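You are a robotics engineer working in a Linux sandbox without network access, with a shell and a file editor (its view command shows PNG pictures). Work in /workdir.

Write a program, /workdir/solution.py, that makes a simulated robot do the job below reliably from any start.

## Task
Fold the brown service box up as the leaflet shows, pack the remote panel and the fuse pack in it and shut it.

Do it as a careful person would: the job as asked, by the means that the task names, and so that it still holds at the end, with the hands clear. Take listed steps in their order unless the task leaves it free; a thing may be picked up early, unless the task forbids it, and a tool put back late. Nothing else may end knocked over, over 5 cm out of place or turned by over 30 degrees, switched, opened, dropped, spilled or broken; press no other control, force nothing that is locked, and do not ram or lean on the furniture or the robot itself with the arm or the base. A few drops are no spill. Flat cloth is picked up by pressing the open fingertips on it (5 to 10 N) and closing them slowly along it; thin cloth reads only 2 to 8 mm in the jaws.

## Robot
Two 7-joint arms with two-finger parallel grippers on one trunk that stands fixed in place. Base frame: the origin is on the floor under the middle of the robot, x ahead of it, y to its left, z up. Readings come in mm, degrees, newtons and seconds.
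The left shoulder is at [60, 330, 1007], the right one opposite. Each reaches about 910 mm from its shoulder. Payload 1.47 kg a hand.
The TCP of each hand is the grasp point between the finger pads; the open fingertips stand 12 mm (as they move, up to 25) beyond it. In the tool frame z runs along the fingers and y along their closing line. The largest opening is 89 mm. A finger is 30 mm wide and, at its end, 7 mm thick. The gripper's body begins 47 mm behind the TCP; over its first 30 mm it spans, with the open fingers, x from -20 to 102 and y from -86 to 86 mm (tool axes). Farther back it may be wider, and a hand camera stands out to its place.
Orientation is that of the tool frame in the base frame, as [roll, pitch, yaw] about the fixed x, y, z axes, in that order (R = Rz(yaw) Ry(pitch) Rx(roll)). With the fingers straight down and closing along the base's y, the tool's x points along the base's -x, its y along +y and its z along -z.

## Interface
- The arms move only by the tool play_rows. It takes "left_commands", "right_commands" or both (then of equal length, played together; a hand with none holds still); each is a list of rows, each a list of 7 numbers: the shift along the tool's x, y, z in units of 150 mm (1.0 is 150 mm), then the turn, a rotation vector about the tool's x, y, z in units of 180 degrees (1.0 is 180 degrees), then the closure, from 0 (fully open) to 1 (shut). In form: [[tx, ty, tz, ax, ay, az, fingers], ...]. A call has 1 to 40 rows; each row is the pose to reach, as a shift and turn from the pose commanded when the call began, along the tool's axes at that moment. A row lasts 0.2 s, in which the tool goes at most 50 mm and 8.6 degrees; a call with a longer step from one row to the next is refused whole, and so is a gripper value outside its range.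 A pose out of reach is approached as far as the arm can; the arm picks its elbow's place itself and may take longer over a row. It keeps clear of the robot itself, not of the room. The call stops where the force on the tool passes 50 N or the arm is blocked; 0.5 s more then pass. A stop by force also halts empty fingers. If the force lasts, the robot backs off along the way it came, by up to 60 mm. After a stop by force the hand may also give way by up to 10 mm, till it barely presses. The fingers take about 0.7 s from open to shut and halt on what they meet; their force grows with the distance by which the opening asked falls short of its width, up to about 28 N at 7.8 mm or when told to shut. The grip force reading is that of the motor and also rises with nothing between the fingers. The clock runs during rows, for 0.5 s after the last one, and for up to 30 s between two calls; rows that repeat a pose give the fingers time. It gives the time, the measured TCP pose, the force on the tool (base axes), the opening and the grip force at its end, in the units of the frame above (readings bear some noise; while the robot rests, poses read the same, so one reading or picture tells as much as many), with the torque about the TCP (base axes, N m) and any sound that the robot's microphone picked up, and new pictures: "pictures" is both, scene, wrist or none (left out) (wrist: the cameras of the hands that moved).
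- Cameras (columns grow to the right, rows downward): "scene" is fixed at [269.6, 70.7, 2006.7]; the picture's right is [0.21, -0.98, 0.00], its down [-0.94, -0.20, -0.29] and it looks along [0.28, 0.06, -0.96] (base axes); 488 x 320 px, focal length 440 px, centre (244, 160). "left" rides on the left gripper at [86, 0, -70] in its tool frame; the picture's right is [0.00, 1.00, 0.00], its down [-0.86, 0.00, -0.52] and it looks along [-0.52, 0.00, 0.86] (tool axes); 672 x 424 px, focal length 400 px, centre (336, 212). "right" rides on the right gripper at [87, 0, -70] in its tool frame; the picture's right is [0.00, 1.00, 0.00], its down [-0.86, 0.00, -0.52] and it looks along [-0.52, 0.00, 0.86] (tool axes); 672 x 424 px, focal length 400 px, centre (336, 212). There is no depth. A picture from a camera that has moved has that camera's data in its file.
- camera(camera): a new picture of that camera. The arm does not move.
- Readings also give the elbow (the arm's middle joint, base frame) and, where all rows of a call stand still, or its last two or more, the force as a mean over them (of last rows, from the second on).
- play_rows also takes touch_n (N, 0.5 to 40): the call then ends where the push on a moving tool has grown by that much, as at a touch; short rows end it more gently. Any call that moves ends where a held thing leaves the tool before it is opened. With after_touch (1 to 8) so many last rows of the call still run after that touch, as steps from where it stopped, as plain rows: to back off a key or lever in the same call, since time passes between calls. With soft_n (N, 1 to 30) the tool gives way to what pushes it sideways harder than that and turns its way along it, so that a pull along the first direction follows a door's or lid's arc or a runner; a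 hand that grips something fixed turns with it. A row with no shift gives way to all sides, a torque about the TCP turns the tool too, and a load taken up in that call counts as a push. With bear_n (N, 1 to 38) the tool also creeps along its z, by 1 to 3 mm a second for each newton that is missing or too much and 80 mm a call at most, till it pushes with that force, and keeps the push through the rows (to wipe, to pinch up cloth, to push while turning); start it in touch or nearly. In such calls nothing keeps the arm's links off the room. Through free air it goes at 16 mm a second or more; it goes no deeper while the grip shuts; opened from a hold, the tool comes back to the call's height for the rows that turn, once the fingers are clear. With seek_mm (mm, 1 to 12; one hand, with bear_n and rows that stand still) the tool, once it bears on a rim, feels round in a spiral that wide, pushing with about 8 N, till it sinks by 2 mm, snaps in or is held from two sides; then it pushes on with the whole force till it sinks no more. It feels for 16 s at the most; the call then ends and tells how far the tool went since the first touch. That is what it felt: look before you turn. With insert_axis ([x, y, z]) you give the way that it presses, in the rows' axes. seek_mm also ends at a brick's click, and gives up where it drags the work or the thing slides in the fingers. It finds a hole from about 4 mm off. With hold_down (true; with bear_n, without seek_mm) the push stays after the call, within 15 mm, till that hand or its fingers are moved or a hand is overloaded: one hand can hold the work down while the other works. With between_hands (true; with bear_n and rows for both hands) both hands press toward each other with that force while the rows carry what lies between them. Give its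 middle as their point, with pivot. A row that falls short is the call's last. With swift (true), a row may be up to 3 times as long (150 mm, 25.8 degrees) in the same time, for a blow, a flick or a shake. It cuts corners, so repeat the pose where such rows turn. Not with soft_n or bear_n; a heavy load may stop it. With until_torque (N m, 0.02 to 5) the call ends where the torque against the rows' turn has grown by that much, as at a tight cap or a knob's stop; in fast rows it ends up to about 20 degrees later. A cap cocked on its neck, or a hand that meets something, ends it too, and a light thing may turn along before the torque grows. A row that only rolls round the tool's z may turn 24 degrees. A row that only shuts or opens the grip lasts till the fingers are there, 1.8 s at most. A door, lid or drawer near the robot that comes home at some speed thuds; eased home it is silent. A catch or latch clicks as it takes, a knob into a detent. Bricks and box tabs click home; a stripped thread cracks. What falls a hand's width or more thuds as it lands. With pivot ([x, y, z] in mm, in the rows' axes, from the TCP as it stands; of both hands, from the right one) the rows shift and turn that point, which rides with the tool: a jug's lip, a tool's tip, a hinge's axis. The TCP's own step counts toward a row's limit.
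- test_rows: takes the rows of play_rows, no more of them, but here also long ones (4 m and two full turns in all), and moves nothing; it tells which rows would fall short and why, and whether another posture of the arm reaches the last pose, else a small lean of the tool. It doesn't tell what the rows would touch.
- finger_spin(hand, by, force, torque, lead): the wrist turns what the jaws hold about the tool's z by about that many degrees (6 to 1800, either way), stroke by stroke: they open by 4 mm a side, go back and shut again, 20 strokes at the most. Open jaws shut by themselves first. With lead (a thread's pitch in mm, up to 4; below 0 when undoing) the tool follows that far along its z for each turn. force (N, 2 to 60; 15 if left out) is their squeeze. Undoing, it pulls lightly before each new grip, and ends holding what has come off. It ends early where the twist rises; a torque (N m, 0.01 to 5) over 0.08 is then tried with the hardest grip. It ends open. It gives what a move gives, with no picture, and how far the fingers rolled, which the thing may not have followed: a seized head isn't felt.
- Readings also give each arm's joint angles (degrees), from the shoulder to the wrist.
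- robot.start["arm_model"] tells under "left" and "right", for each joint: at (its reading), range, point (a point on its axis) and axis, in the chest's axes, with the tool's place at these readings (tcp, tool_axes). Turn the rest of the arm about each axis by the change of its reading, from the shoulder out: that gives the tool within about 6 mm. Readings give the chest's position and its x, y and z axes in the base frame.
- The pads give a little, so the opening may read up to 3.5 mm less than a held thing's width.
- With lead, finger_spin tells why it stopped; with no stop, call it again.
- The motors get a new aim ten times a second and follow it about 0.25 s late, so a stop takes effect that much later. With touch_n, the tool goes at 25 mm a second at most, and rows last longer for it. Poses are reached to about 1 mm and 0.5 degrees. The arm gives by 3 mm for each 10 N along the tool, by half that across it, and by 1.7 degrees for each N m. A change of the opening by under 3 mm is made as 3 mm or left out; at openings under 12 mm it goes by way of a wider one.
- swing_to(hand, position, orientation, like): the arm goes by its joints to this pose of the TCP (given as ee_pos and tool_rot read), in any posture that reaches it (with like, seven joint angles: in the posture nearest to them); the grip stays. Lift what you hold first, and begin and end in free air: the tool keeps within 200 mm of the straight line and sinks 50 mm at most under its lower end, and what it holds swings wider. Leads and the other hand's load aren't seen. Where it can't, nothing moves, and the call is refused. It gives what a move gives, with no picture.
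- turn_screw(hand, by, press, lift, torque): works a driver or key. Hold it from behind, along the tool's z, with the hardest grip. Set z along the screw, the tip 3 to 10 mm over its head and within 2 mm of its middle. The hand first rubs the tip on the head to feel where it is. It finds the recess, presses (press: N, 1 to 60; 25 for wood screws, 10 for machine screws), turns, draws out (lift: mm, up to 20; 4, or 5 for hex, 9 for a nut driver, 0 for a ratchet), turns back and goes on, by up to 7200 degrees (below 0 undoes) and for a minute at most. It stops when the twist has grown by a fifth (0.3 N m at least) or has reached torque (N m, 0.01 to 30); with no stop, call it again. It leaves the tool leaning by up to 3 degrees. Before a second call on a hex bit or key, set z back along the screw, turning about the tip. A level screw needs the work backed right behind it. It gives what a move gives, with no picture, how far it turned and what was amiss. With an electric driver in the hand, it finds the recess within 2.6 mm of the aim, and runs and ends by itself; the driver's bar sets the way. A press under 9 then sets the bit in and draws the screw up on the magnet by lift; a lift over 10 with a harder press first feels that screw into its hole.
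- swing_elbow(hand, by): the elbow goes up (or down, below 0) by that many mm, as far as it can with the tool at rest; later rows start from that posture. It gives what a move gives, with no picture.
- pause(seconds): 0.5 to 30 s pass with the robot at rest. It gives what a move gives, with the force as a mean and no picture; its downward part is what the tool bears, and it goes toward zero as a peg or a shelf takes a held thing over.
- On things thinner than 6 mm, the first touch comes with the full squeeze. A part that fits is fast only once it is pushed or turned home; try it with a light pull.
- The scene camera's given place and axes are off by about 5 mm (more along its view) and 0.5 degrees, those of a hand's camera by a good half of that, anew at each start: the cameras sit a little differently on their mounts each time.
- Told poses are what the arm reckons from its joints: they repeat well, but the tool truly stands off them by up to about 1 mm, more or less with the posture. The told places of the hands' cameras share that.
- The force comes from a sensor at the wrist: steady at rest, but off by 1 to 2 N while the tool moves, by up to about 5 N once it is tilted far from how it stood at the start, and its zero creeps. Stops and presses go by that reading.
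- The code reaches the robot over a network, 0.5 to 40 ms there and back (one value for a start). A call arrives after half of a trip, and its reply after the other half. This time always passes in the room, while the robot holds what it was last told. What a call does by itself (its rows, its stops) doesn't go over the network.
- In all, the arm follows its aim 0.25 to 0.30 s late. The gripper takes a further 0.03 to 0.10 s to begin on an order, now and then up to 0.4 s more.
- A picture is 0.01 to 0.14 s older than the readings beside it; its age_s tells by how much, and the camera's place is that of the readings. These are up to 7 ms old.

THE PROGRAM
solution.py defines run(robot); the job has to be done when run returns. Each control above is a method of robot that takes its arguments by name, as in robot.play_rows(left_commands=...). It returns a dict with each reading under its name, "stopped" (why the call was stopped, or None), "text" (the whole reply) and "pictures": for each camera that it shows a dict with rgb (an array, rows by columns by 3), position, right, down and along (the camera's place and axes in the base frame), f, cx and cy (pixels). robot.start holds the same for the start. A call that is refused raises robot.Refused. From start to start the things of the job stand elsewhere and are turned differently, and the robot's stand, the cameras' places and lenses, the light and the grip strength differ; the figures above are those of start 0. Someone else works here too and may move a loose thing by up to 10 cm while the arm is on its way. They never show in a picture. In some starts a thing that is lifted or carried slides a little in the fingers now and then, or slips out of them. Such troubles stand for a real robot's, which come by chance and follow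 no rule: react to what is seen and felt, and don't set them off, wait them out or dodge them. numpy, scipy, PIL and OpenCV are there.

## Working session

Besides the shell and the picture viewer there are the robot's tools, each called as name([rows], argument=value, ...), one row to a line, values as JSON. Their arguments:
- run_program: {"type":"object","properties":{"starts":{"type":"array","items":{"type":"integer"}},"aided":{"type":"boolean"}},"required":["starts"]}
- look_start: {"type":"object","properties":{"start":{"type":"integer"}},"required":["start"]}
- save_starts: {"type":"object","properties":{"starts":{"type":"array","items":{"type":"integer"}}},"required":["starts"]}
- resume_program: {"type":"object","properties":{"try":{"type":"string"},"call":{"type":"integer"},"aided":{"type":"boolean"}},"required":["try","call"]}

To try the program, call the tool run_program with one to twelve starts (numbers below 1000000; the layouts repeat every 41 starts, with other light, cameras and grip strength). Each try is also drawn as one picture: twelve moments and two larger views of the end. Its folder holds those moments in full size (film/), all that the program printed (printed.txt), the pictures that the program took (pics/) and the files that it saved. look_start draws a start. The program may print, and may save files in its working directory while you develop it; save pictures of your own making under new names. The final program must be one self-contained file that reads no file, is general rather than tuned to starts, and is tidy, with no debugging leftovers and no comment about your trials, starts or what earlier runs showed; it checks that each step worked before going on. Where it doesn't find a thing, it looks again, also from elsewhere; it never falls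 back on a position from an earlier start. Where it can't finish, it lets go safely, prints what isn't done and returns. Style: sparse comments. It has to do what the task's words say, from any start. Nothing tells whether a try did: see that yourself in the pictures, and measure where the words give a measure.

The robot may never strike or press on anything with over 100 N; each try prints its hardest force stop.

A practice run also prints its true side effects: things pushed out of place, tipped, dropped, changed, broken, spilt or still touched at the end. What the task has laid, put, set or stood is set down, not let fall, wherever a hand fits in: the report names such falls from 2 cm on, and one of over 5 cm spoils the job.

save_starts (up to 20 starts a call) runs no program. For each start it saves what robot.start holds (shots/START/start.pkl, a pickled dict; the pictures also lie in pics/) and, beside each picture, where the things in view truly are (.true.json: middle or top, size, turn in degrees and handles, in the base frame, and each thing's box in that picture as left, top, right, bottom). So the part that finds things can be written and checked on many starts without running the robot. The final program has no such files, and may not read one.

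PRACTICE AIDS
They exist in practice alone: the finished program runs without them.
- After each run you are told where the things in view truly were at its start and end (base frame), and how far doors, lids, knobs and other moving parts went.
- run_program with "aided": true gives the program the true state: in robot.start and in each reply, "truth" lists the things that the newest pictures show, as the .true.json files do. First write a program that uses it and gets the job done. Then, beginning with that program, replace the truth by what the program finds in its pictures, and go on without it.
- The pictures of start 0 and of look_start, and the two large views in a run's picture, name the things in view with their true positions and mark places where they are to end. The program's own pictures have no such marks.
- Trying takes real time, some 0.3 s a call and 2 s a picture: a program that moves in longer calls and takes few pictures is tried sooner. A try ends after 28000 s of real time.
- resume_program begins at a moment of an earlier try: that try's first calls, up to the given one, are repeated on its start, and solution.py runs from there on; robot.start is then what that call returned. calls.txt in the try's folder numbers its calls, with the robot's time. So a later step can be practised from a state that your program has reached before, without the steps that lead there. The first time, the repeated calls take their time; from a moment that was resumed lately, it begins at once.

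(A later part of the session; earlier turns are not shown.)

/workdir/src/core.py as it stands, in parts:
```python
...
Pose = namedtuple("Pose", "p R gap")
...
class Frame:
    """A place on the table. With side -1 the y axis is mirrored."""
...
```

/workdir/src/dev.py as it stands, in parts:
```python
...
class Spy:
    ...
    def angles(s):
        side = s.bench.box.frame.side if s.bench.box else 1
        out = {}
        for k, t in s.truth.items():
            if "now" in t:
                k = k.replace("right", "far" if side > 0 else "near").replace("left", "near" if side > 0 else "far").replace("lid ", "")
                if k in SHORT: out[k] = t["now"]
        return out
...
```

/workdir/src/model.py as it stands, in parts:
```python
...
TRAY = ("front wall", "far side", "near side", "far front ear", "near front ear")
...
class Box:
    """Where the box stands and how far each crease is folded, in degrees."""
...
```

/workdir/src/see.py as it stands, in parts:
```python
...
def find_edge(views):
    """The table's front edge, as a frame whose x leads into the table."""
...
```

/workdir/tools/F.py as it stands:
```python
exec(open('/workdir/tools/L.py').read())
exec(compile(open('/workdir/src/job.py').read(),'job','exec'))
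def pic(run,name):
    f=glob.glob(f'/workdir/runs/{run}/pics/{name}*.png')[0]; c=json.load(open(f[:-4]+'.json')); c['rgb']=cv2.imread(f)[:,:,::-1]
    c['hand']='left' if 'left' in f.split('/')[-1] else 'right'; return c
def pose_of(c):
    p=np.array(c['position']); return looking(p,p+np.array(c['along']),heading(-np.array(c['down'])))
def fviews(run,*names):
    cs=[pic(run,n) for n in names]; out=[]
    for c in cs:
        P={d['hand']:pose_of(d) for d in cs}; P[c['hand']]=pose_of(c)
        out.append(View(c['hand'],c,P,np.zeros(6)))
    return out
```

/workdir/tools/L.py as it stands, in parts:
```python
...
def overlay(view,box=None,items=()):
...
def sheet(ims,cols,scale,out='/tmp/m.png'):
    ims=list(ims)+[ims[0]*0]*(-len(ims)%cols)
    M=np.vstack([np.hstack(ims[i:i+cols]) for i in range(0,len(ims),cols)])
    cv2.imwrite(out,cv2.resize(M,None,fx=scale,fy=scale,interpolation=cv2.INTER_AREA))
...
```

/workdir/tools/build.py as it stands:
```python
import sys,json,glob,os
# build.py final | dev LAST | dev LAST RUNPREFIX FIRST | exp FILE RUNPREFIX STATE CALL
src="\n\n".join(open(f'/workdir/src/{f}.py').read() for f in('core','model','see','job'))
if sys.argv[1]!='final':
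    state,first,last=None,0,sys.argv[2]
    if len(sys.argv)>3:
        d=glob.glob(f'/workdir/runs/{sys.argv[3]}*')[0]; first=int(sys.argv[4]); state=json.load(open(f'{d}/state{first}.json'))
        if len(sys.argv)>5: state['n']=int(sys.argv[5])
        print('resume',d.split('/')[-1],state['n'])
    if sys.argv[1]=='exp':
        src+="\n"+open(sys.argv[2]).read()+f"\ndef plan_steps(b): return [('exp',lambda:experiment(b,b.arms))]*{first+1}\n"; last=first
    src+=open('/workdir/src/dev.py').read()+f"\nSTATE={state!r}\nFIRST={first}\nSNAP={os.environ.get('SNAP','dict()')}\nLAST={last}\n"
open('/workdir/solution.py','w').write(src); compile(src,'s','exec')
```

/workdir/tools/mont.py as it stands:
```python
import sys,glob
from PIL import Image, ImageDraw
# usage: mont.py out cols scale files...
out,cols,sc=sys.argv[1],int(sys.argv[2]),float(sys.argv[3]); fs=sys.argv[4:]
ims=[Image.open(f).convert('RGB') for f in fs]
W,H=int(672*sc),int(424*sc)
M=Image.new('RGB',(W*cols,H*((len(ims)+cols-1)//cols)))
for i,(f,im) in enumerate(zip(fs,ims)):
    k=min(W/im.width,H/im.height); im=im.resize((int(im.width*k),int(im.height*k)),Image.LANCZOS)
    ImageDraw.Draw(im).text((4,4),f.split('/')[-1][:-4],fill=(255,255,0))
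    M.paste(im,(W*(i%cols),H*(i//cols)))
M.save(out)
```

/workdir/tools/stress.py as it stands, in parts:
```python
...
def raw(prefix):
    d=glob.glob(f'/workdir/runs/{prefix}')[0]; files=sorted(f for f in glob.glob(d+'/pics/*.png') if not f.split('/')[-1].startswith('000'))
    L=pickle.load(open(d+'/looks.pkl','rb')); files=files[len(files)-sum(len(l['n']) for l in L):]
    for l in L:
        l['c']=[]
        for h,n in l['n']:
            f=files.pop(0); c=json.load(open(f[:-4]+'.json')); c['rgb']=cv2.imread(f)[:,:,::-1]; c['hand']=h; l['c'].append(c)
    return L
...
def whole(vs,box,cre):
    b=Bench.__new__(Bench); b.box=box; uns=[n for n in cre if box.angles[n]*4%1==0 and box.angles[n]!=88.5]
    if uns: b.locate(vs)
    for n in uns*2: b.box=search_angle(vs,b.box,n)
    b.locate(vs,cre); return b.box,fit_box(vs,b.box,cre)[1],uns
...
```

```bash
cd /workdir && cat > /tmp/i.py <<'E'
import sys; runs=sys.argv[1:]; sys.argv=sys.argv[:1]
exec(open('/workdir/tools/stress.py').read())
old={}
for f in ('core','model','see','job'): exec(open(f'/workdir/src_bak_066/{f}.py').read(),old)
ims=[]
for run in runs:
    run=run.split('/')[-1]; L=raw(run)
    for l in L[1:]:
        st=l['state']
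        mk=lambda ns:[ns['View'](c['hand'],c,{k:Pose(*v) for k,v in l['hands'].items()},np.array(st['mounts'][c['hand']])) for c in l['c']]
        if run[9:] in('86','75') and len(l['c'])==1 and l['c'][0]['hand']=='left' and l['c'][0]['along'][2]<-.999:
            a,b=old['find_edge'](mk(old)),find_edge(mk(globals())); print(run,a and round(a.origin[0]),b and round(b.origin[0]),end='; ')
    box=Box(Frame(*st['box'][0]),st['box'][1])
    cre=[n for n,a in box.angles.items() if a and n not in ('wall top','inner wall') and not (box.angles['inner wall']>90 and n in TRAY)]
    vs=mk(globals()); b=whole(vs,box,cre); print(run[9:],f"{b[0].angles['lid']:.0f}/{b[0].angles['back wall']:.0f}",end=' | ')
    if run[9:] in ('87','99'):
        for v in vs: ims+=[overlay(v,b[0])[80:330,170:500],np.dstack([v.table,v.card,v.seen*0.3]).__mul__(255).astype('u1')[80:330,170:500]]
sheet(ims,4,1.1)
E
python3 /tmp/i.py runs/063* runs/065* runs/060*7*
```

```text
100 87/88 | 102 89/86 | 105 87/89 | 83 86/89 | 84 86/90 | 063_start86 454 453; 063_start86 454 None; 063_start86 453 452; 063_start86 452 452; 063_start86 452 452; 063_start86 453 452; 063_start86 405 452; 86 87/88 | 87 88/88 | 89 87/89 | 92 87/90 | 94 87/86 | 97 88/88 | 99 86/90 | 104 86/90 | 106 89/86 | 108 88/87 | 109 87/89 | 110 87/88 | 113 87/87 | 114 87/89 | 119 87/87 | 120 86/88 | 98 86/89 | 47 85/91 | 060_start75 None 471; 060_start75 471 None; 060_start75 470 470; 060_start75 470 470; 060_start75 470 470; 060_start75 427 470; 75 86/90 | 76 86/89 | 77 89/88 | 
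```

View /tmp/m.png

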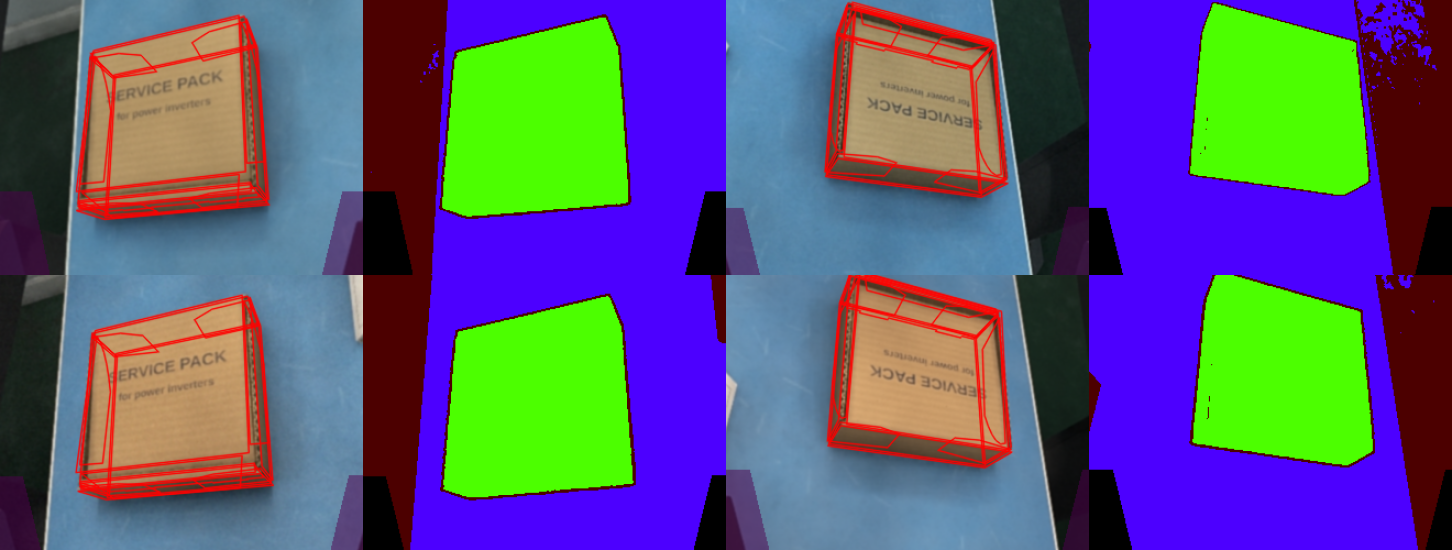

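```bash
cd /workdir && python3 tools/build.py final && awk 'length > 120 {print FILENAME": "FNR": "length}' solution.py; grep -c "product" solution.py; cp -r src src_bak_067; python3 -c "
print([(n,n%41) for n in (50505,1203,12001,23456,34567,45678,56789,67890,78901,89012,90123,123456)])"
```

```text
2
[(50505, 34), (1203, 14), (12001, 29), (23456, 4), (34567, 4), (45678, 4), (56789, 4), (67890, 35), (78901, 17), (89012, 1), (90123, 5), (123456, 5)]
```

run_program(starts=[50505,1203,12001,23456,34567,45678,56790,67890,78901,89012,90123,123457], aided=false)

```text
start 50505: the program ran to its end; ended at 668 s after 280 calls; force stops 0; side effects: none; picture: runs/069_start50505/film.png
truly, at the start (base frame, mm): brown service box middle [606.0, 359.0, 741.0], turned 1.0 degrees; remote panel middle [745.0, 83.0, 751.0], turned -38.0 degrees; brown service box inside top [606.0, 360.0, 743.0], turned 1.0 degrees; fuse pack middle [618.0, 53.0, 752.0], turned -25.0 degrees; brown service box left back ear middle [498.0, 462.0, 741.0], turned to 0.0 degrees (shut 90.0, open 0.0); brown service box left side middle [500.0, 357.0, 741.0], turned to -0.0 degrees (shut 90.0, open 0.0); brown service box left lid wing middle [506.0, 567.0, 741.0], turned to 0.0 degrees (shut 90.0, open 0.0); brown service box inner wall middle [609.0, 197.0, 741.0], turned to 0.0 degrees (shut 90.0, open 0.0); brown service box left front ear middle [502.0, 249.0, 741.0], turned to -0.0 degrees (shut 90.0, open 0.0); brown service box back wall middle [604.0, 465.0, 741.0], turned to -0.0 degrees (shut 90.0, open 0.0); brown service box wall top middle [609.0, 225.0, 741.0], turned to -0.0 degrees (shut 90.0, open 0.0); brown service box lid middle [602.0, 566.0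, 741.0], turned to 0.0 degrees (shut 90.0, open 0.0); brown service box front wall middle [608.0, 252.0, 741.0], turned to -0.0 degrees (shut 90.0, open 0.0); brown service box lid flap middle [600.0, 662.0, 741.0], turned to 0.0 degrees (shut 90.0, open 0.0)
truly, at the end (base frame, mm): brown service box inside top [578.0, -25.0, 743.0], turned 3.0 degrees
truly, parts that move: brown service box left back ear turns from 90 (shut) to 0 (open) degrees: 0 at the start, -2.4 to 160 on the way, 92.5 at the end; brown service box left side turns from 90 (shut) to 0 (open) degrees: -0 at the start, -2.4 to 135.8 on the way, 89.6 at the end; brown service box left lid wing turns from 90 (shut) to 0 (open) degrees: 0 at the start, 0 to 165.2 on the way, 87.9 at the end; brown service box inner wall turns from 90 (shut) to 0 (open) degrees: 0 at the start, 0 to 109.7 on the way, 98.4 at the end; brown service box left front ear turns from 90 (shut) to 0 (open) degrees: -0 at the start, -2.4 to 159.3 on the way, 89.6 at the end; brown service box back wall turns from 90 (shut) to 0 (open) degrees: -0 at the start, -0.5 to 90.5 on the way, 89.6 at the end; brown service box wall top turns from 90 (shut) to 0 (open) degrees: -0 at the start, -0 to 97.7 on the way, 80.7 at the end; brown service box lid turns from 90 (shut) to 0 (open) degrees: 0 at the start, -2.7 to 92.9 on the way, 92.9 at the end
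The box is folded, packed and shut.

start 1203: the program ran to its end; ended at 650 s after 275 calls; force stops 0; side effects: none; picture: runs/069_start1203/film.png
truly, at the start (base frame, mm): brown service box middle [554.0, 414.0, 741.0], turned 15.0 degrees; remote panel middle [530.0, 4.0, 751.0], turned -49.0 degrees; brown service box inside top [554.0, 416.0, 743.0], turned 15.0 degrees; fuse pack middle [700.0, 125.0, 752.0], turned 176.0 degrees; brown service box left side middle [452.0, 387.0, 741.0], turned to -0.0 degrees (shut 90.0, open 0.0); brown service box left back ear middle [425.0, 490.0, 741.0], turned to 0.0 degrees (shut 90.0, open 0.0); brown service box left front ear middle [479.0, 283.0, 741.0], turned to -0.0 degrees (shut 90.0, open 0.0); brown service box back wall middle [528.0, 517.0, 741.0], turned to -0.0 degrees (shut 90.0, open 0.0); brown service box front wall middle [581.0, 311.0, 741.0], turned to -0.0 degrees (shut 90.0, open 0.0); brown service box wall top middle [588.0, 284.0, 741.0], turned to -0.0 degrees (shut 90.0, open 0.0); brown service box inner wall middle [595.0, 258.0, 741.0], turned to 0.0 degrees (shut 90.0, open 0.0); brown service box right side middle [657.0, 441.0, 741.0], turned to -0.0 degrees (shut 90.0, open 0.0); brown service box left lid wing middle [409.0, 594.0, 741.0], turned to 0.0 degrees (shut 90.0, open 0.0); brown service box right back ear middle [630.0, 543.0, 741.0], turned to 0.0 degrees (shut 90.0, open 0.0); brown service box lid middle [502.0, 615.0, 741.0], turned to 0.0 degrees (shut 90.0, open 0.0); brown service box right front ear middle [684.0, 337.0, 741.0], turned to -0.0 degrees (shut 90.0, open 0.0)
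truly, at the end (base frame, mm): brown service box inside top [556.0, 4.0, 743.0], turned 5.0 degrees
truly, parts that move: brown service box left side turns from 90 (shut) to 0 (open) degrees: -0 at the start, -4.4 to 134.5 on the way, 89.6 at the end; brown service box left back ear turns from 90 (shut) to 0 (open) degrees: 0 at the start, -1.3 to 160.8 on the way, 92.7 at the end; brown service box left front ear turns from 90 (shut) to 0 (open) degrees: -0 at the start, -1.3 to 161.7 on the way, 89.6 at the end; brown service box back wall turns from 90 (shut) to 0 (open) degrees: -0 at the start, -0.3 to 90.5 on the way, 89.8 at the end; brown service box front wall turns from 90 (shut) to 0 (open) degrees: -0 at the start, -0 to 90.5 on the way, 89.5 at the end; brown service box wall top turns from 90 (shut) to 0 (open) degrees: -0 at the start, -0 to 94.5 on the way, 80.4 at the end; brown service box inner wall turns from 90 (shut) to 0 (open) degrees: 0 at the start, 0 to 107.9 on the way, 98.7 at the end; brown service box right side turns from 90 (shut) to 0 (open) degrees: -0 at the start, -0.1 to 134.1 on the way, 89.6 at the end
The box is folded, packed and shut.

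start 12001: the program ran to its end; ended at 715 s after 325 calls; force stops 0; side effects: none; picture: runs/069_start12001/film.png
truly, at the start (base frame, mm): brown service box middle [587.0, 89.0, 741.0], turned -171.0 degrees; remote panel middle [529.0, -275.0, 751.0], turned 102.0 degrees; brown service box inside top [588.0, 88.0, 743.0], turned -171.0 degrees; fuse pack middle [875.0, -278.0, 752.0], turned -43.0 degrees; brown service box lid flap middle [637.0, -210.0, 741.0], turned to 0.0 degrees (shut 90.0, open 0.0); brown service box right lid wing middle [527.0, -134.0, 741.0], turned to 0.0 degrees (shut 90.0, open 0.0); brown service box lid middle [621.0, -115.0, 741.0], turned to 0.0 degrees (shut 90.0, open 0.0); brown service box right side middle [483.0, 72.0, 741.0], turned to -0.0 degrees (shut 90.0, open 0.0); brown service box right front ear middle [465.0, 178.0, 741.0], turned to -0.0 degrees (shut 90.0, open 0.0); brown service box right back ear middle [500.0, -32.0, 741.0], turned to 0.0 degrees (shut 90.0, open 0.0); brown service box left lid wing middle [717.0, -103.0, 741.0], turned to 0.0 degrees (shut 90.0, open 0.0); brown service box front wall middle [570.0, 194.0, 741.0], turned to -0.0 degrees (shut 90.0, open 0.0); brown service box wall top middle [565.0, 222.0, 741.0], turned to -0.0 degrees (shut 90.0, open 0.0); brown service box back wall middle [605.0, -16.0, 741.0], turned to -0.0 degrees (shut 90.0, open 0.0); brown service box inner wall middle [561.0, 249.0, 741.0], turned to 0.0 degrees (shut 90.0, open 0.0); brown service box left back ear middle [709.0, 2.0, 741.0], turned to 0.0 degrees (shut 90.0, open 0.0)
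truly, at the end (base frame, mm): brown service box middle [722.0, 47.0, 741.0], turned 174.0 degrees; remote panel middle [754.0, 44.0, 754.0], turned 173.0 degrees; brown service box inside top [721.0, 45.0, 743.0], turned 174.0 degrees; fuse pack middle [689.0, 52.0, 755.0], turned -7.0 degrees; box leaflet middle [908.0, 55.0, 873.0], turned -99.0 degrees; brown service box left back ear middle [767.0, -38.0, 767.0], turned to 86.8 degrees (shut 90.0, open 0.0); brown service box left side middle [803.0, 38.0, 766.0], turned to 88.6 degrees (shut 90.0, open 0.0); brown service box wall top middle [730.0, 125.0, 791.0], turned to 80.8 degrees (shut 90.0, open 0.0); brown service box right back ear middle [660.0, -26.0, 766.0], turned to 88.6 degrees (shut 90.0, open 0.0); brown service box back wall middle [710.0, -58.0, 749.0], turned to 16.9 degrees (shut 90.0, open 0.0); brown service box inner wall middle [730.0, 121.0, 767.0], turned to 98.2 degrees (shut 90.0, open 0.0); brown service box left lid wing middle [778.0, -161.0, 796.0], turned to 85.0 degrees (shut 90.0, open 0.0); brown service box left front ear middle [783.0, 119.0, 767.0], turned to 89.9 degrees (shut 90.0, open 0.0); brown service box right side middle [641.0, 56.0, 766.0], turned to 91.0 degrees (shut 90.0, open 0.0); brown service box front wall middle [731.0, 128.0, 766.0], turned to 89.5 degrees (shut 90.0, open 0.0); brown service box lid middle [699.0, -154.0, 777.0], turned to -1.1 degrees (shut 90.0, open 0.0)
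truly, parts that move: brown service box lid flap turns from 90 (shut) to 0 (open) degrees: 0 at the start, -0.1 to 125 on the way, 64.2 at the end; brown service box right lid wing turns from 90 (shut) to 0 (open) degrees: 0 at the start, 0 to 165.7 on the way, 85.9 at the end; brown service box lid turns from 90 (shut) to 0 (open) degrees: 0 at the start, -2.7 to 3.6 on the way, -1.1 at the end; brown service box right side turns from 90 (shut) to 0 (open) degrees: -0 at the start, -2.5 to 136 on the way, 91 at the end; brown service box right front ear turns from 90 (shut) to 0 (open) degrees: -0 at the start, -2.8 to 158.7 on the way, 89.6 at the end; brown service box right back ear turns from 90 (shut) to 0 (open) degrees: 0 at the start, -2.7 to 162.6 on the way, 88.6 at the end; brown service box left lid wing turns from 90 (shut) to 0 (open) degrees: 0 at the start, 0 to 163.6 on the way, 85 at the end; brown service box front wall turns from 90 (shut) to 0 (open) degrees: -0 at the start, -0 to 90.5 on the way, 89.5 at the end
Stopped: the remote panel could not be picked up. Not done: pack the remote panel and the fuse pack; shut the lid; take the hands away.

start 23456: the program ran to its end; ended at 697 s after 296 calls; force stops 0; side effects: none; picture: runs/069_start23456/film.png
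truly, at the start (base frame, mm): brown service box middle [610.0, 245.0, 741.0], turned 6.0 degrees; remote panel middle [637.0, -42.0, 751.0], turned 18.0 degrees; brown service box inside top [610.0, 246.0, 743.0], turned 6.0 degrees; fuse pack middle [637.0, -169.0, 752.0], turned -40.0 degrees; brown service box left back ear middle [493.0, 338.0, 741.0], turned to 0.0 degrees (shut 90.0, open 0.0); brown service box left lid wing middle [491.0, 443.0, 741.0], turned to 0.0 degrees (shut 90.0, open 0.0); brown service box back wall middle [598.0, 350.0, 741.0], turned to -0.0 degrees (shut 90.0, open 0.0); brown service box lid middle [587.0, 451.0, 741.0], turned to 0.0 degrees (shut 90.0, open 0.0); brown service box left side middle [505.0, 233.0, 741.0], turned to -0.0 degrees (shut 90.0, open 0.0); brown service box lid flap middle [576.0, 546.0, 741.0], turned to 0.0 degrees (shut 90.0, open 0.0); brown service box right lid wing middle [682.0, 465.0, 741.0], turned to 0.0 degrees (shut 90.0, open 0.0); brown service box right back ear middle [704.0, 362.0, 741.0], turned to 0.0 degrees (shut 90.0, open 0.0); brown service box left front ear middle [517.0, 126.0, 741.0], turned to -0.0 degrees (shut 90.0, open 0.0); brown service box right side middle [716.0, 257.0, 741.0], turned to -0.0 degrees (shut 90.0, open 0.0); brown service box front wall middle [622.0, 139.0, 741.0], turned to -0.0 degrees (shut 90.0, open 0.0); brown service box wall top middle [626.0, 111.0, 741.0], turned to -0.0 degrees (shut 90.0, open 0.0)
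truly, at the end (base frame, mm): 
truly, parts that move: brown service box left back ear turns from 90 (shut) to 0 (open) degrees: 0 at the start, -1.4 to 160.6 on the way, 92.6 at the end; brown service box left lid wing turns from 90 (shut) to 0 (open) degrees: 0 at the start, 0 to 172 on the way, 92.6 at the end; brown service box back wall turns from 90 (shut) to 0 (open) degrees: -0 at the start, -0.1 to 90.5 on the way, 89.7 at the end; brown service box lid turns from 90 (shut) to 0 (open) degrees: 0 at the start, -2.7 to 92.3 on the way, 92.3 at the end; brown service box left side turns from 90 (shut) to 0 (open) degrees: -0 at the start, -2.4 to 134.9 on the way, 89.5 at the end; brown service box lid flap turns from 90 (shut) to 0 (open) degrees: 0 at the start, 0 to 125 on the way, 87.8 at the end; brown service box right lid wing turns from 90 (shut) to 0 (open) degrees: 0 at the start, 0 to 165.8 on the way, 87.8 at the end; brown service box right back ear turns from 90 (shut) to 0 (open) degrees: 0 at the start, 0 to 161 on the way, 92.6 at the end
The box is folded, packed and shut.

start 34567: the program ran to its end; ended at 670 s after 285 calls; force stops 0; side effects: none; picture: runs/069_start34567/film.png
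truly, at the start (base frame, mm): brown service box middle [610.0, 245.0, 741.0], turned 6.0 degrees; remote panel middle [637.0, -42.0, 751.0], turned 18.0 degrees; brown service box inside top [610.0, 246.0, 743.0], turned 6.0 degrees; fuse pack middle [637.0, -169.0, 752.0], turned -40.0 degrees; brown service box left back ear middle [493.0, 338.0, 741.0], turned to 0.0 degrees (shut 90.0, open 0.0); brown service box left side middle [505.0, 233.0, 741.0], turned to -0.0 degrees (shut 90.0, open 0.0); brown service box left lid wing middle [492.0, 443.0, 741.0], turned to 0.0 degrees (shut 90.0, open 0.0); brown service box back wall middle [599.0, 350.0, 741.0], turned to -0.0 degrees (shut 90.0, open 0.0); brown service box left front ear middle [517.0, 126.0, 741.0], turned to -0.0 degrees (shut 90.0, open 0.0); brown service box lid middle [587.0, 450.0, 741.0], turned to 0.0 degrees (shut 90.0, open 0.0); brown service box front wall middle [622.0, 139.0, 741.0], turned to -0.0 degrees (shut 90.0, open 0.0); brown service box wall top middle [626.0, 111.0, 741.0], turned to -0.0 degrees (shut 90.0, open 0.0); brown service box right back ear middle [704.0, 361.0, 741.0], turned to 0.0 degrees (shut 90.0, open 0.0); brown service box right side middle [716.0, 256.0, 741.0], turned to -0.0 degrees (shut 90.0, open 0.0); brown service box inner wall middle [629.0, 84.0, 741.0], turned to 0.0 degrees (shut 90.0, open 0.0); brown service box lid flap middle [576.0, 546.0, 741.0], turned to 0.0 degrees (shut 90.0, open 0.0)
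truly, at the end (base frame, mm): 
truly, parts that move: brown service box left back ear turns from 90 (shut) to 0 (open) degrees: 0 at the start, -1.4 to 160.8 on the way, 91.8 at the end; brown service box left side turns from 90 (shut) to 0 (open) degrees: -0 at the start, -1.6 to 135.1 on the way, 89.6 at the end; brown service box left lid wing turns from 90 (shut) to 0 (open) degrees: 0 at the start, 0 to 168.1 on the way, 87.9 at the end; brown service box back wall turns from 90 (shut) to 0 (open) degrees: -0 at the start, -0.3 to 90.5 on the way, 89.1 at the end; brown service box left front ear turns from 90 (shut) to 0 (open) degrees: -0 at the start, -1.4 to 160.7 on the way, 89.6 at the end; brown service box lid turns from 90 (shut) to 0 (open) degrees: 0 at the start, -2.7 to 93.4 on the way, 93.4 at the end; brown service box front wall turns from 90 (shut) to 0 (open) degrees: -0 at the start, -0 to 90.3 on the way, 89.5 at the end; brown service box wall top turns from 90 (shut) to 0 (open) degrees: -0 at the start, -0 to 97.4 on the way, 80.2 at the end
The box is folded, packed and shut.

start 45678: the program ran to its end; ended at 675 s after 284 calls; force stops 0; side effects: none; picture: runs/069_start45678/film.png
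truly, at the start (base frame, mm): brown service box middle [610.0, 245.0, 741.0], turned 6.0 degrees; remote panel middle [637.0, -42.0, 751.0], turned 18.0 degrees; brown service box inside top [610.0, 246.0, 743.0], turned 6.0 degrees; fuse pack middle [637.0, -169.0, 752.0], turned -40.0 degrees; brown service box left back ear middle [493.0, 338.0, 741.0], turned to 0.0 degrees (shut 90.0, open 0.0); brown service box left side middle [505.0, 233.0, 741.0], turned to -0.0 degrees (shut 90.0, open 0.0); brown service box left lid wing middle [492.0, 443.0, 741.0], turned to 0.0 degrees (shut 90.0, open 0.0); brown service box back wall middle [599.0, 350.0, 741.0], turned to -0.0 degrees (shut 90.0, open 0.0); brown service box left front ear middle [517.0, 126.0, 741.0], turned to -0.0 degrees (shut 90.0, open 0.0); brown service box lid middle [587.0, 450.0, 741.0], turned to 0.0 degrees (shut 90.0, open 0.0); brown service box front wall middle [622.0, 139.0, 741.0], turned to -0.0 degrees (shut 90.0, open 0.0); brown service box wall top middle [626.0, 111.0, 741.0], turned to -0.0 degrees (shut 90.0, open 0.0); brown service box right back ear middle [704.0, 361.0, 741.0], turned to 0.0 degrees (shut 90.0, open 0.0); brown service box right side middle [716.0, 256.0, 741.0], turned to -0.0 degrees (shut 90.0, open 0.0); brown service box inner wall middle [629.0, 84.0, 741.0], turned to 0.0 degrees (shut 90.0, open 0.0); brown service box lid flap middle [576.0, 546.0, 741.0], turned to 0.0 degrees (shut 90.0, open 0.0)
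truly, at the end (base frame, mm): brown service box inside top [547.0, -7.0, 743.0], turned -4.0 degrees
truly, parts that move: brown service box left back ear turns from 90 (shut) to 0 (open) degrees: 0 at the start, -0.7 to 163.1 on the way, 92.4 at the end; brown service box left side turns from 90 (shut) to 0 (open) degrees: -0 at the start, -2.8 to 134.5 on the way, 89.6 at the end; brown service box left lid wing turns from 90 (shut) to 0 (open) degrees: 0 at the start, 0 to 167.4 on the way, 87.9 at the end; brown service box back wall turns from 90 (shut) to 0 (open) degrees: -0 at the start, -0.2 to 90.5 on the way, 89.5 at the end; brown service box left front ear turns from 90 (shut) to 0 (open) degrees: -0 at the start, -0.7 to 162.6 on the way, 89.6 at the end; brown service box lid turns from 90 (shut) to 0 (open) degrees: 0 at the start, -2.7 to 92.9 on the way, 92.9 at the end; brown service box front wall turns from 90 (shut) to 0 (open) degrees: -0 at the start, -0 to 90.5 on the way, 89.5 at the end; brown service box wall top turns from 90 (shut) to 0 (open) degrees: -0 at the start, -0 to 97.7 on the way, 80.2 at the end
The box is folded, packed and shut.

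start 56790: the program ran to its end; ended at 694 s after 293 calls; force stops 0; side effects: none; picture: runs/069_start56790/film.png
truly, at the start (base frame, mm): brown service box middle [531.0, 207.0, 741.0], turned -22.0 degrees; brown service box inside top [531.0, 209.0, 743.0], turned -22.0 degrees; fuse pack middle [699.0, -72.0, 752.0], turned 73.0 degrees; brown service box left side middle [432.0, 246.0, 741.0], turned to -0.0 degrees (shut 90.0, open 0.0); brown service box left back ear middle [471.0, 344.0, 741.0], turned to 0.0 degrees (shut 90.0, open 0.0); brown service box back wall middle [570.0, 306.0, 741.0], turned to -0.0 degrees (shut 90.0, open 0.0); brown service box left front ear middle [392.0, 146.0, 741.0], turned to -0.0 degrees (shut 90.0, open 0.0); brown service box left lid wing middle [519.0, 438.0, 741.0], turned to 0.0 degrees (shut 90.0, open 0.0); brown service box front wall middle [491.0, 108.0, 741.0], turned to -0.0 degrees (shut 90.0, open 0.0); brown service box lid middle [607.0, 400.0, 741.0], turned to 0.0 degrees (shut 90.0, open 0.0); brown service box wall top middle [481.0, 82.0, 741.0], turned to -0.0 degrees (shut 90.0, open 0.0); brown service box right side middle [629.0, 168.0, 741.0], turned to -0.0 degrees (shut 90.0, open 0.0); brown service box right back ear middle [668.0, 266.0, 741.0], turned to 0.0 degrees (shut 90.0, open 0.0); brown service box inner wall middle [471.0, 57.0, 741.0], turned to 0.0 degrees (shut 90.0, open 0.0); brown service box right lid wing middle [697.0, 368.0, 741.0], turned to 0.0 degrees (shut 90.0, open 0.0); brown service box right front ear middle [590.0, 68.0, 741.0], turned to -0.0 degrees (shut 90.0, open 0.0)
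truly, at the end (base frame, mm): 
truly, parts that move: brown service box left side turns from 90 (shut) to 0 (open) degrees: -0 at the start, -5.1 to 137.4 on the way, 89.5 at the end; brown service box left back ear turns from 90 (shut) to 0 (open) degrees: 0 at the start, -5 to 159.3 on the way, 92.8 at the end; brown service box back wall turns from 90 (shut) to 0 (open) degrees: -0 at the start, -0.4 to 90.5 on the way, 90.2 at the end; brown service box left front ear turns from 90 (shut) to 0 (open) degrees: -0 at the start, -5.1 to 162.8 on the way, 89.6 at the end; brown service box left lid wing turns from 90 (shut) to 0 (open) degrees: 0 at the start, 0 to 168.2 on the way, 87.8 at the end; brown service box front wall turns from 90 (shut) to 0 (open) degrees: -0 at the start, -0 to 90.5 on the way, 89.5 at the end; brown service box lid turns from 90 (shut) to 0 (open) degrees: 0 at the start, -2.7 to 91.9 on the way, 91.9 at the end; brown service box wall top turns from 90 (shut) to 0 (open) degrees: -0 at the start, -0 to 97.6 on the way, 83.5 at the end
The box is folded, packed and shut.

start 67890: the program ran to its end; ended at 685 s after 284 calls; force stops 0; side effects: none; picture: runs/069_start67890/film.png
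truly, at the start (base frame, mm): brown service box middle [626.0, 433.0, 741.0], turned -1.0 degrees; remote panel middle [701.0, 93.0, 751.0], turned 150.0 degrees; brown service box inside top [626.0, 435.0, 743.0], turned -1.0 degrees; fuse pack middle [569.0, -14.0, 752.0], turned -133.0 degrees; brown service box left front ear middle [518.0, 328.0, 741.0], turned to -0.0 degrees (shut 90.0, open 0.0); brown service box left side middle [520.0, 435.0, 741.0], turned to -0.0 degrees (shut 90.0, open 0.0); brown service box front wall middle [624.0, 327.0, 741.0], turned to -0.0 degrees (shut 90.0, open 0.0); brown service box wall top middle [624.0, 299.0, 741.0], turned to -0.0 degrees (shut 90.0, open 0.0); brown service box inner wall middle [623.0, 272.0, 741.0], turned to 0.0 degrees (shut 90.0, open 0.0); brown service box left back ear middle [522.0, 541.0, 741.0], turned to 0.0 degrees (shut 90.0, open 0.0); brown service box back wall middle [628.0, 540.0, 741.0], turned to -0.0 degrees (shut 90.0, open 0.0); brown service box right front ear middle [730.0, 324.0, 741.0], turned to -0.0 degrees (shut 90.0, open 0.0)
truly, at the end (base frame, mm): brown service box inside top [598.0, -55.0, 743.0], turned -1.0 degrees
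truly, parts that move: brown service box left front ear turns from 90 (shut) to 0 (open) degrees: -0 at the start, -2 to 160.3 on the way, 89.6 at the end; brown service box left side turns from 90 (shut) to 0 (open) degrees: -0 at the start, -2.2 to 135.5 on the way, 89.6 at the end; brown service box front wall turns from 90 (shut) to 0 (open) degrees: -0 at the start, -0 to 90.6 on the way, 89.5 at the end; brown service box wall top turns from 90 (shut) to 0 (open) degrees: -0 at the start, -0 to 97.7 on the way, 80.2 at the end; brown service box inner wall turns from 90 (shut) to 0 (open) degrees: 0 at the start, 0 to 108.9 on the way, 98.8 at the end; brown service box left back ear turns from 90 (shut) to 0 (open) degrees: 0 at the start, -1.9 to 160.4 on the way, 92.6 at the end; brown service box back wall turns from 90 (shut) to 0 (open) degrees: -0 at the start, -0.4 to 90.5 on the way, 90 at the end; brown service box right front ear turns from 90 (shut) to 0 (open) degrees: -0 at the start, -0 to 161.5 on the way, 89.6 at the end
The box is folded, packed and shut.

start 78901: the program ran to its end; ended at 672 s after 300 calls; force stops 0; side effects: none; picture: runs/069_start78901/film.png
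truly, at the start (base frame, mm): brown service box middle [440.0, 338.0, 741.0], turned -17.0 degrees; remote panel middle [494.0, 33.0, 751.0], turned 156.0 degrees; brown service box inside top [441.0, 340.0, 743.0], turned -17.0 degrees; fuse pack middle [547.0, -70.0, 752.0], turned 115.0 degrees; brown service box back wall middle [472.0, 440.0, 741.0], turned to -0.0 degrees (shut 90.0, open 0.0); brown service box lid middle [502.0, 536.0, 741.0], turned to 0.0 degrees (shut 90.0, open 0.0); brown service box left back ear middle [370.0, 471.0, 741.0], turned to 0.0 degrees (shut 90.0, open 0.0); brown service box right back ear middle [573.0, 408.0, 741.0], turned to 0.0 degrees (shut 90.0, open 0.0); brown service box left lid wing middle [411.0, 568.0, 741.0], turned to 0.0 degrees (shut 90.0, open 0.0); brown service box right lid wing middle [594.0, 511.0, 741.0], turned to 0.0 degrees (shut 90.0, open 0.0); brown service box left side middle [339.0, 370.0, 741.0], turned to -0.0 degrees (shut 90.0, open 0.0); brown service box lid flap middle [530.0, 628.0, 741.0], turned to 0.0 degrees (shut 90.0, open 0.0); brown service box right side middle [542.0, 307.0, 741.0], turned to -0.0 degrees (shut 90.0, open 0.0); box leaflet middle [732.0, 346.0, 873.0], turned -89.0 degrees; brown service box inner wall middle [392.0, 184.0, 741.0], turned to 0.0 degrees (shut 90.0, open 0.0); brown service box right front ear middle [510.0, 204.0, 741.0], turned to -0.0 degrees (shut 90.0, open 0.0)
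truly, at the end (base frame, mm): brown service box inside top [475.0, 90.0, 743.0], turned 4.0 degrees; box leaflet middle [732.0, 346.0, 873.0], turned -89.0 degrees
truly, parts that move: brown service box back wall turns from 90 (shut) to 0 (open) degrees: -0 at the start, -0.6 to 90.5 on the way, 89.5 at the end; brown service box lid turns from 90 (shut) to 0 (open) degrees: 0 at the start, -2.7 to 92.5 on the way, 92.5 at the end; brown service box left back ear turns from 90 (shut) to 0 (open) degrees: 0 at the start, -1 to 159.7 on the way, 90.1 at the end; brown service box right back ear turns from 90 (shut) to 0 (open) degrees: 0 at the start, -0.1 to 160.2 on the way, 92.3 at the end; brown service box left lid wing turns from 90 (shut) to 0 (open) degrees: 0 at the start, 0 to 164.8 on the way, 87.8 at the end; brown service box right lid wing turns from 90 (shut) to 0 (open) degrees: 0 at the start, 0 to 167.6 on the way, 87.8 at the end; brown service box left side turns from 90 (shut) to 0 (open) degrees: -0 at the start, -2.4 to 134.8 on the way, 89.5 at the end; brown service box lid flap turns from 90 (shut) to 0 (open) degrees: 0 at the start, 0 to 124.1 on the way, 87.6 at the end
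The box is folded, packed and shut.

start 89012: the program ran to its end; ended at 697 s after 292 calls; force stops 0; side effects: none; picture: runs/069_start89012/film.png
truly, at the start (base frame, mm): brown service box middle [579.0, 244.0, 741.0], turned 167.0 degrees; remote panel middle [720.0, -93.0, 751.0], turned 113.0 degrees; brown service box inside top [579.0, 243.0, 743.0], turned 167.0 degrees; fuse pack middle [763.0, -191.0, 752.0], turned 123.0 degrees; brown service box right side middle [476.0, 268.0, 741.0], turned to -0.0 degrees (shut 90.0, open 0.0); brown service box right back ear middle [452.0, 165.0, 741.0], turned to 0.0 degrees (shut 90.0, open 0.0); brown service box right front ear middle [500.0, 373.0, 741.0], turned to -0.0 degrees (shut 90.0, open 0.0); brown service box right lid wing middle [438.0, 61.0, 741.0], turned to 0.0 degrees (shut 90.0, open 0.0); brown service box back wall middle [555.0, 141.0, 741.0], turned to -0.0 degrees (shut 90.0, open 0.0); brown service box front wall middle [603.0, 348.0, 741.0], turned to -0.0 degrees (shut 90.0, open 0.0); brown service box wall top middle [609.0, 375.0, 741.0], turned to -0.0 degrees (shut 90.0, open 0.0); brown service box inner wall middle [615.0, 402.0, 741.0], turned to 0.0 degrees (shut 90.0, open 0.0); brown service box lid middle [533.0, 42.0, 741.0], turned to 0.0 degrees (shut 90.0, open 0.0)
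truly, at the end (base frame, mm): 
truly, parts that move: brown service box right side turns from 90 (shut) to 0 (open) degrees: -0 at the start, -1.4 to 135.6 on the way, 89.6 at the end; brown service box right back ear turns from 90 (shut) to 0 (open) degrees: 0 at the start, -2.1 to 161 on the way, 92.9 at the end; brown service box right front ear turns from 90 (shut) to 0 (open) degrees: -0 at the start, -2.1 to 161.8 on the way, 89.6 at the end; brown service box right lid wing turns from 90 (shut) to 0 (open) degrees: 0 at the start, 0 to 168.7 on the way, 87.9 at the end; brown service box back wall turns from 90 (shut) to 0 (open) degrees: -0 at the start, -0.3 to 90.5 on the way, 89.9 at the end; brown service box front wall turns from 90 (shut) to 0 (open) degrees: -0 at the start, -0 to 90.1 on the way, 89.5 at the end; brown service box wall top turns from 90 (shut) to 0 (open) degrees: -0 at the start, -0 to 97.2 on the way, 79.5 at the end; brown service box inner wall turns from 90 (shut) to 0 (open) degrees: 0 at the start, 0 to 108.9 on the way, 99.5 at the end
The box is folded, packed and shut.

start 90123: the program ran to its end; ended at 681 s after 293 calls; force stops 0; side effects: none; picture: runs/069_start90123/film.png
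truly, at the start (base frame, mm): brown service box middle [531.0, 207.0, 741.0], turned -22.0 degrees; brown service box inside top [531.0, 209.0, 743.0], turned -22.0 degrees; fuse pack middle [699.0, -72.0, 752.0], turned 73.0 degrees; brown service box left back ear middle [471.0, 344.0, 741.0], turned to 0.0 degrees (shut 90.0, open 0.0); brown service box left side middle [432.0, 246.0, 741.0], turned to -0.0 degrees (shut 90.0, open 0.0); brown service box back wall middle [570.0, 306.0, 741.0], turned to -0.0 degrees (shut 90.0, open 0.0); brown service box left lid wing middle [519.0, 438.0, 741.0], turned to 0.0 degrees (shut 90.0, open 0.0); brown service box lid middle [607.0, 400.0, 741.0], turned to 0.0 degrees (shut 90.0, open 0.0); brown service box left front ear middle [392.0, 146.0, 741.0], turned to -0.0 degrees (shut 90.0, open 0.0); brown service box right back ear middle [668.0, 266.0, 741.0], turned to 0.0 degrees (shut 90.0, open 0.0); brown service box front wall middle [491.0, 108.0, 741.0], turned to -0.0 degrees (shut 90.0, open 0.0); brown service box right side middle [629.0, 168.0, 741.0], turned to -0.0 degrees (shut 90.0, open 0.0); brown service box right lid wing middle [697.0, 368.0, 741.0], turned to 0.0 degrees (shut 90.0, open 0.0); brown service box wall top middle [481.0, 82.0, 741.0], turned to -0.0 degrees (shut 90.0, open 0.0); brown service box lid flap middle [642.0, 489.0, 741.0], turned to 0.0 degrees (shut 90.0, open 0.0); brown service box inner wall middle [471.0, 57.0, 741.0], turned to 0.0 degrees (shut 90.0, open 0.0)
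truly, at the end (base frame, mm): 
truly, parts that move: brown service box left back ear turns from 90 (shut) to 0 (open) degrees: 0 at the start, -3.1 to 163 on the way, 92.4 at the end; brown service box left side turns from 90 (shut) to 0 (open) degrees: -0 at the start, -2.3 to 136.3 on the way, 89.6 at the end; brown service box back wall turns from 90 (shut) to 0 (open) degrees: -0 at the start, -0.1 to 90.5 on the way, 89.5 at the end; brown service box left lid wing turns from 90 (shut) to 0 (open) degrees: 0 at the start, 0 to 166.7 on the way, 87.9 at the end; brown service box lid turns from 90 (shut) to 0 (open) degrees: 0 at the start, -2.7 to 92.9 on the way, 92.9 at the end; brown service box left front ear turns from 90 (shut) to 0 (open) degrees: -0 at the start, -3.1 to 163.5 on the way, 89.6 at the end; brown service box right back ear turns from 90 (shut) to 0 (open) degrees: 0 at the start, 0 to 162.8 on the way, 92.4 at the end; brown service box front wall turns from 90 (shut) to 0 (open) degrees: -0 at the start, -0 to 90.5 on the way, 89.5 at the end
The box is folded, packed and shut.

start 123457: the program ran to its end; ended at 721 s after 303 calls; force stops 0; side effects: none; picture: runs/069_start123457/film.png
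truly, at the start (base frame, mm): brown service box middle [619.0, 156.0, 741.0], turned -154.0 degrees; remote panel middle [671.0, -224.0, 751.0], turned 124.0 degrees; brown service box inside top [620.0, 154.0, 743.0], turned -154.0 degrees; fuse pack middle [558.0, -133.0, 752.0], turned -80.0 degrees; brown service box right front ear middle [477.0, 206.0, 741.0], turned to -0.0 degrees (shut 90.0, open 0.0); brown service box right side middle [524.0, 109.0, 741.0], turned to 0.0 degrees (shut 90.0, open 0.0); brown service box front wall middle [573.0, 251.0, 741.0], turned to -0.0 degrees (shut 90.0, open 0.0); brown service box wall top middle [561.0, 277.0, 741.0], turned to -0.0 degrees (shut 90.0, open 0.0); brown service box inner wall middle [549.0, 301.0, 741.0], turned to 0.0 degrees (shut 90.0, open 0.0); brown service box right back ear middle [570.0, 14.0, 741.0], turned to 0.0 degrees (shut 90.0, open 0.0); brown service box left front ear middle [668.0, 299.0, 741.0], turned to -0.0 degrees (shut 90.0, open 0.0); brown service box back wall middle [666.0, 60.0, 741.0], turned to -0.0 degrees (shut 90.0, open 0.0); brown service box left side middle [715.0, 202.0, 741.0], turned to -0.0 degrees (shut 90.0, open 0.0)
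truly, at the end (base frame, mm): 
truly, parts that move: brown service box right front ear turns from 90 (shut) to 0 (open) degrees: -0 at the start, -1.8 to 162.7 on the way, 89.6 at the end; brown service box right side turns from 90 (shut) to 0 (open) degrees: 0 at the start, -2.4 to 135.5 on the way, 89.6 at the end; brown service box front wall turns from 90 (shut) to 0 (open) degrees: -0 at the start, -0 to 90 on the way, 89.5 at the end; brown service box wall top turns from 90 (shut) to 0 (open) degrees: -0 at the start, -0 to 97.3 on the way, 80.1 at the end; brown service box inner wall turns from 90 (shut) to 0 (open) degrees: 0 at the start, -0.1 to 110 on the way, 98.9 at the end; brown service box right back ear turns from 90 (shut) to 0 (open) degrees: 0 at the start, -1.8 to 162.7 on the way, 92.2 at the end; brown service box left front ear turns from 90 (shut) to 0 (open) degrees: -0 at the start, -0.1 to 167 on the way, 89.6 at the end; brown service box back wall turns from 90 (shut) to 0 (open) degrees: -0 at the start, -0.4 to 90.5 on the way, 89.4 at the end
The box is folded, packed and shut.
```

```bash
cd /workdir && awk 'NR>215{printf "%s:%s%s ", $1,$2,($4=="play_rows"?"":" "$4)}' runs/069_start12001/calls.txt; echo; F=$(ls runs/069_start12001/pics/*.png | tail -36); python3 tools/mont.py /tmp/m.png 6 0.4 $F; sed -n 1,3p runs/069_start12001/printed.txt
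```

```text
216:500.4 217:503.7 218:507.5 219:509.8 220:513.2 221:515.5 swing_to 222:515.5 camera 223:515.6 camera 224:519.5 225:521.8 226:523.1 227:525.3 228:526.8 229:529.2 230:532.7 231:535.1 232:537.8 233:537.9 camera 234:537.9 camera 235:539.5 236:539.5 camera 237:539.5 camera 238:544.4 239:548.8 240:548.8 camera 241:551.0 242:551.1 camera 243:554.3 244:554.4 camera 245:555.9 246:557.5 247:559.8 248:563.8 249:566.8 swing_to 250:566.8 camera 251:570.5 252:577.6 253:581.8 254:584.2 255:589.1 256:592.0 swing_to 257:593.6 swing_to 258:593.6 camera 259:593.7 camera 260:598.7 261:603.0 262:603.1 camera 263:606.1 264:606.1 camera 265:608.5 266:608.6 camera 267:610.1 268:612.5 269:614.8 270:618.7 271:621.5 swing_to 272:621.5 camera 273:625.2 274:632.4 275:636.4 276:638.9 277:643.8 278:646.7 swing_to 279:646.8 camera 280:646.8 camera 281:649.4 282:652.4 283:655.7 284:659.1 285:661.4 286:661.4 camera 287:661.5 camera 288:666.4 289:670.8 290:670.8 camera 291:673.2 292:673.3 camera 293:677.6 294:677.6 camera 295:679.2 296:680.4 297:682.0 298:683.1 299:683.2 camera 300:684.7 301:685.8 302:687.4 303:688.5 304:688.6 camera 305:690.1 306:691.2 307:692.9 308:694.1 309:694.1 camera 310:695.6 311:696.8 312:698.3 313:699.5 314:699.5 camera 315:701.0 316:702.1 317:703.7 318:704.9 319:704.9 camera 320:706.4 321:707.6 322:709.1 323:710.5 324:711.9 325:714.8 
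Stopped: the remote panel could not be picked up. Not done: pack the remote panel and the fuse pack; shut the lid; take the hands away.
```

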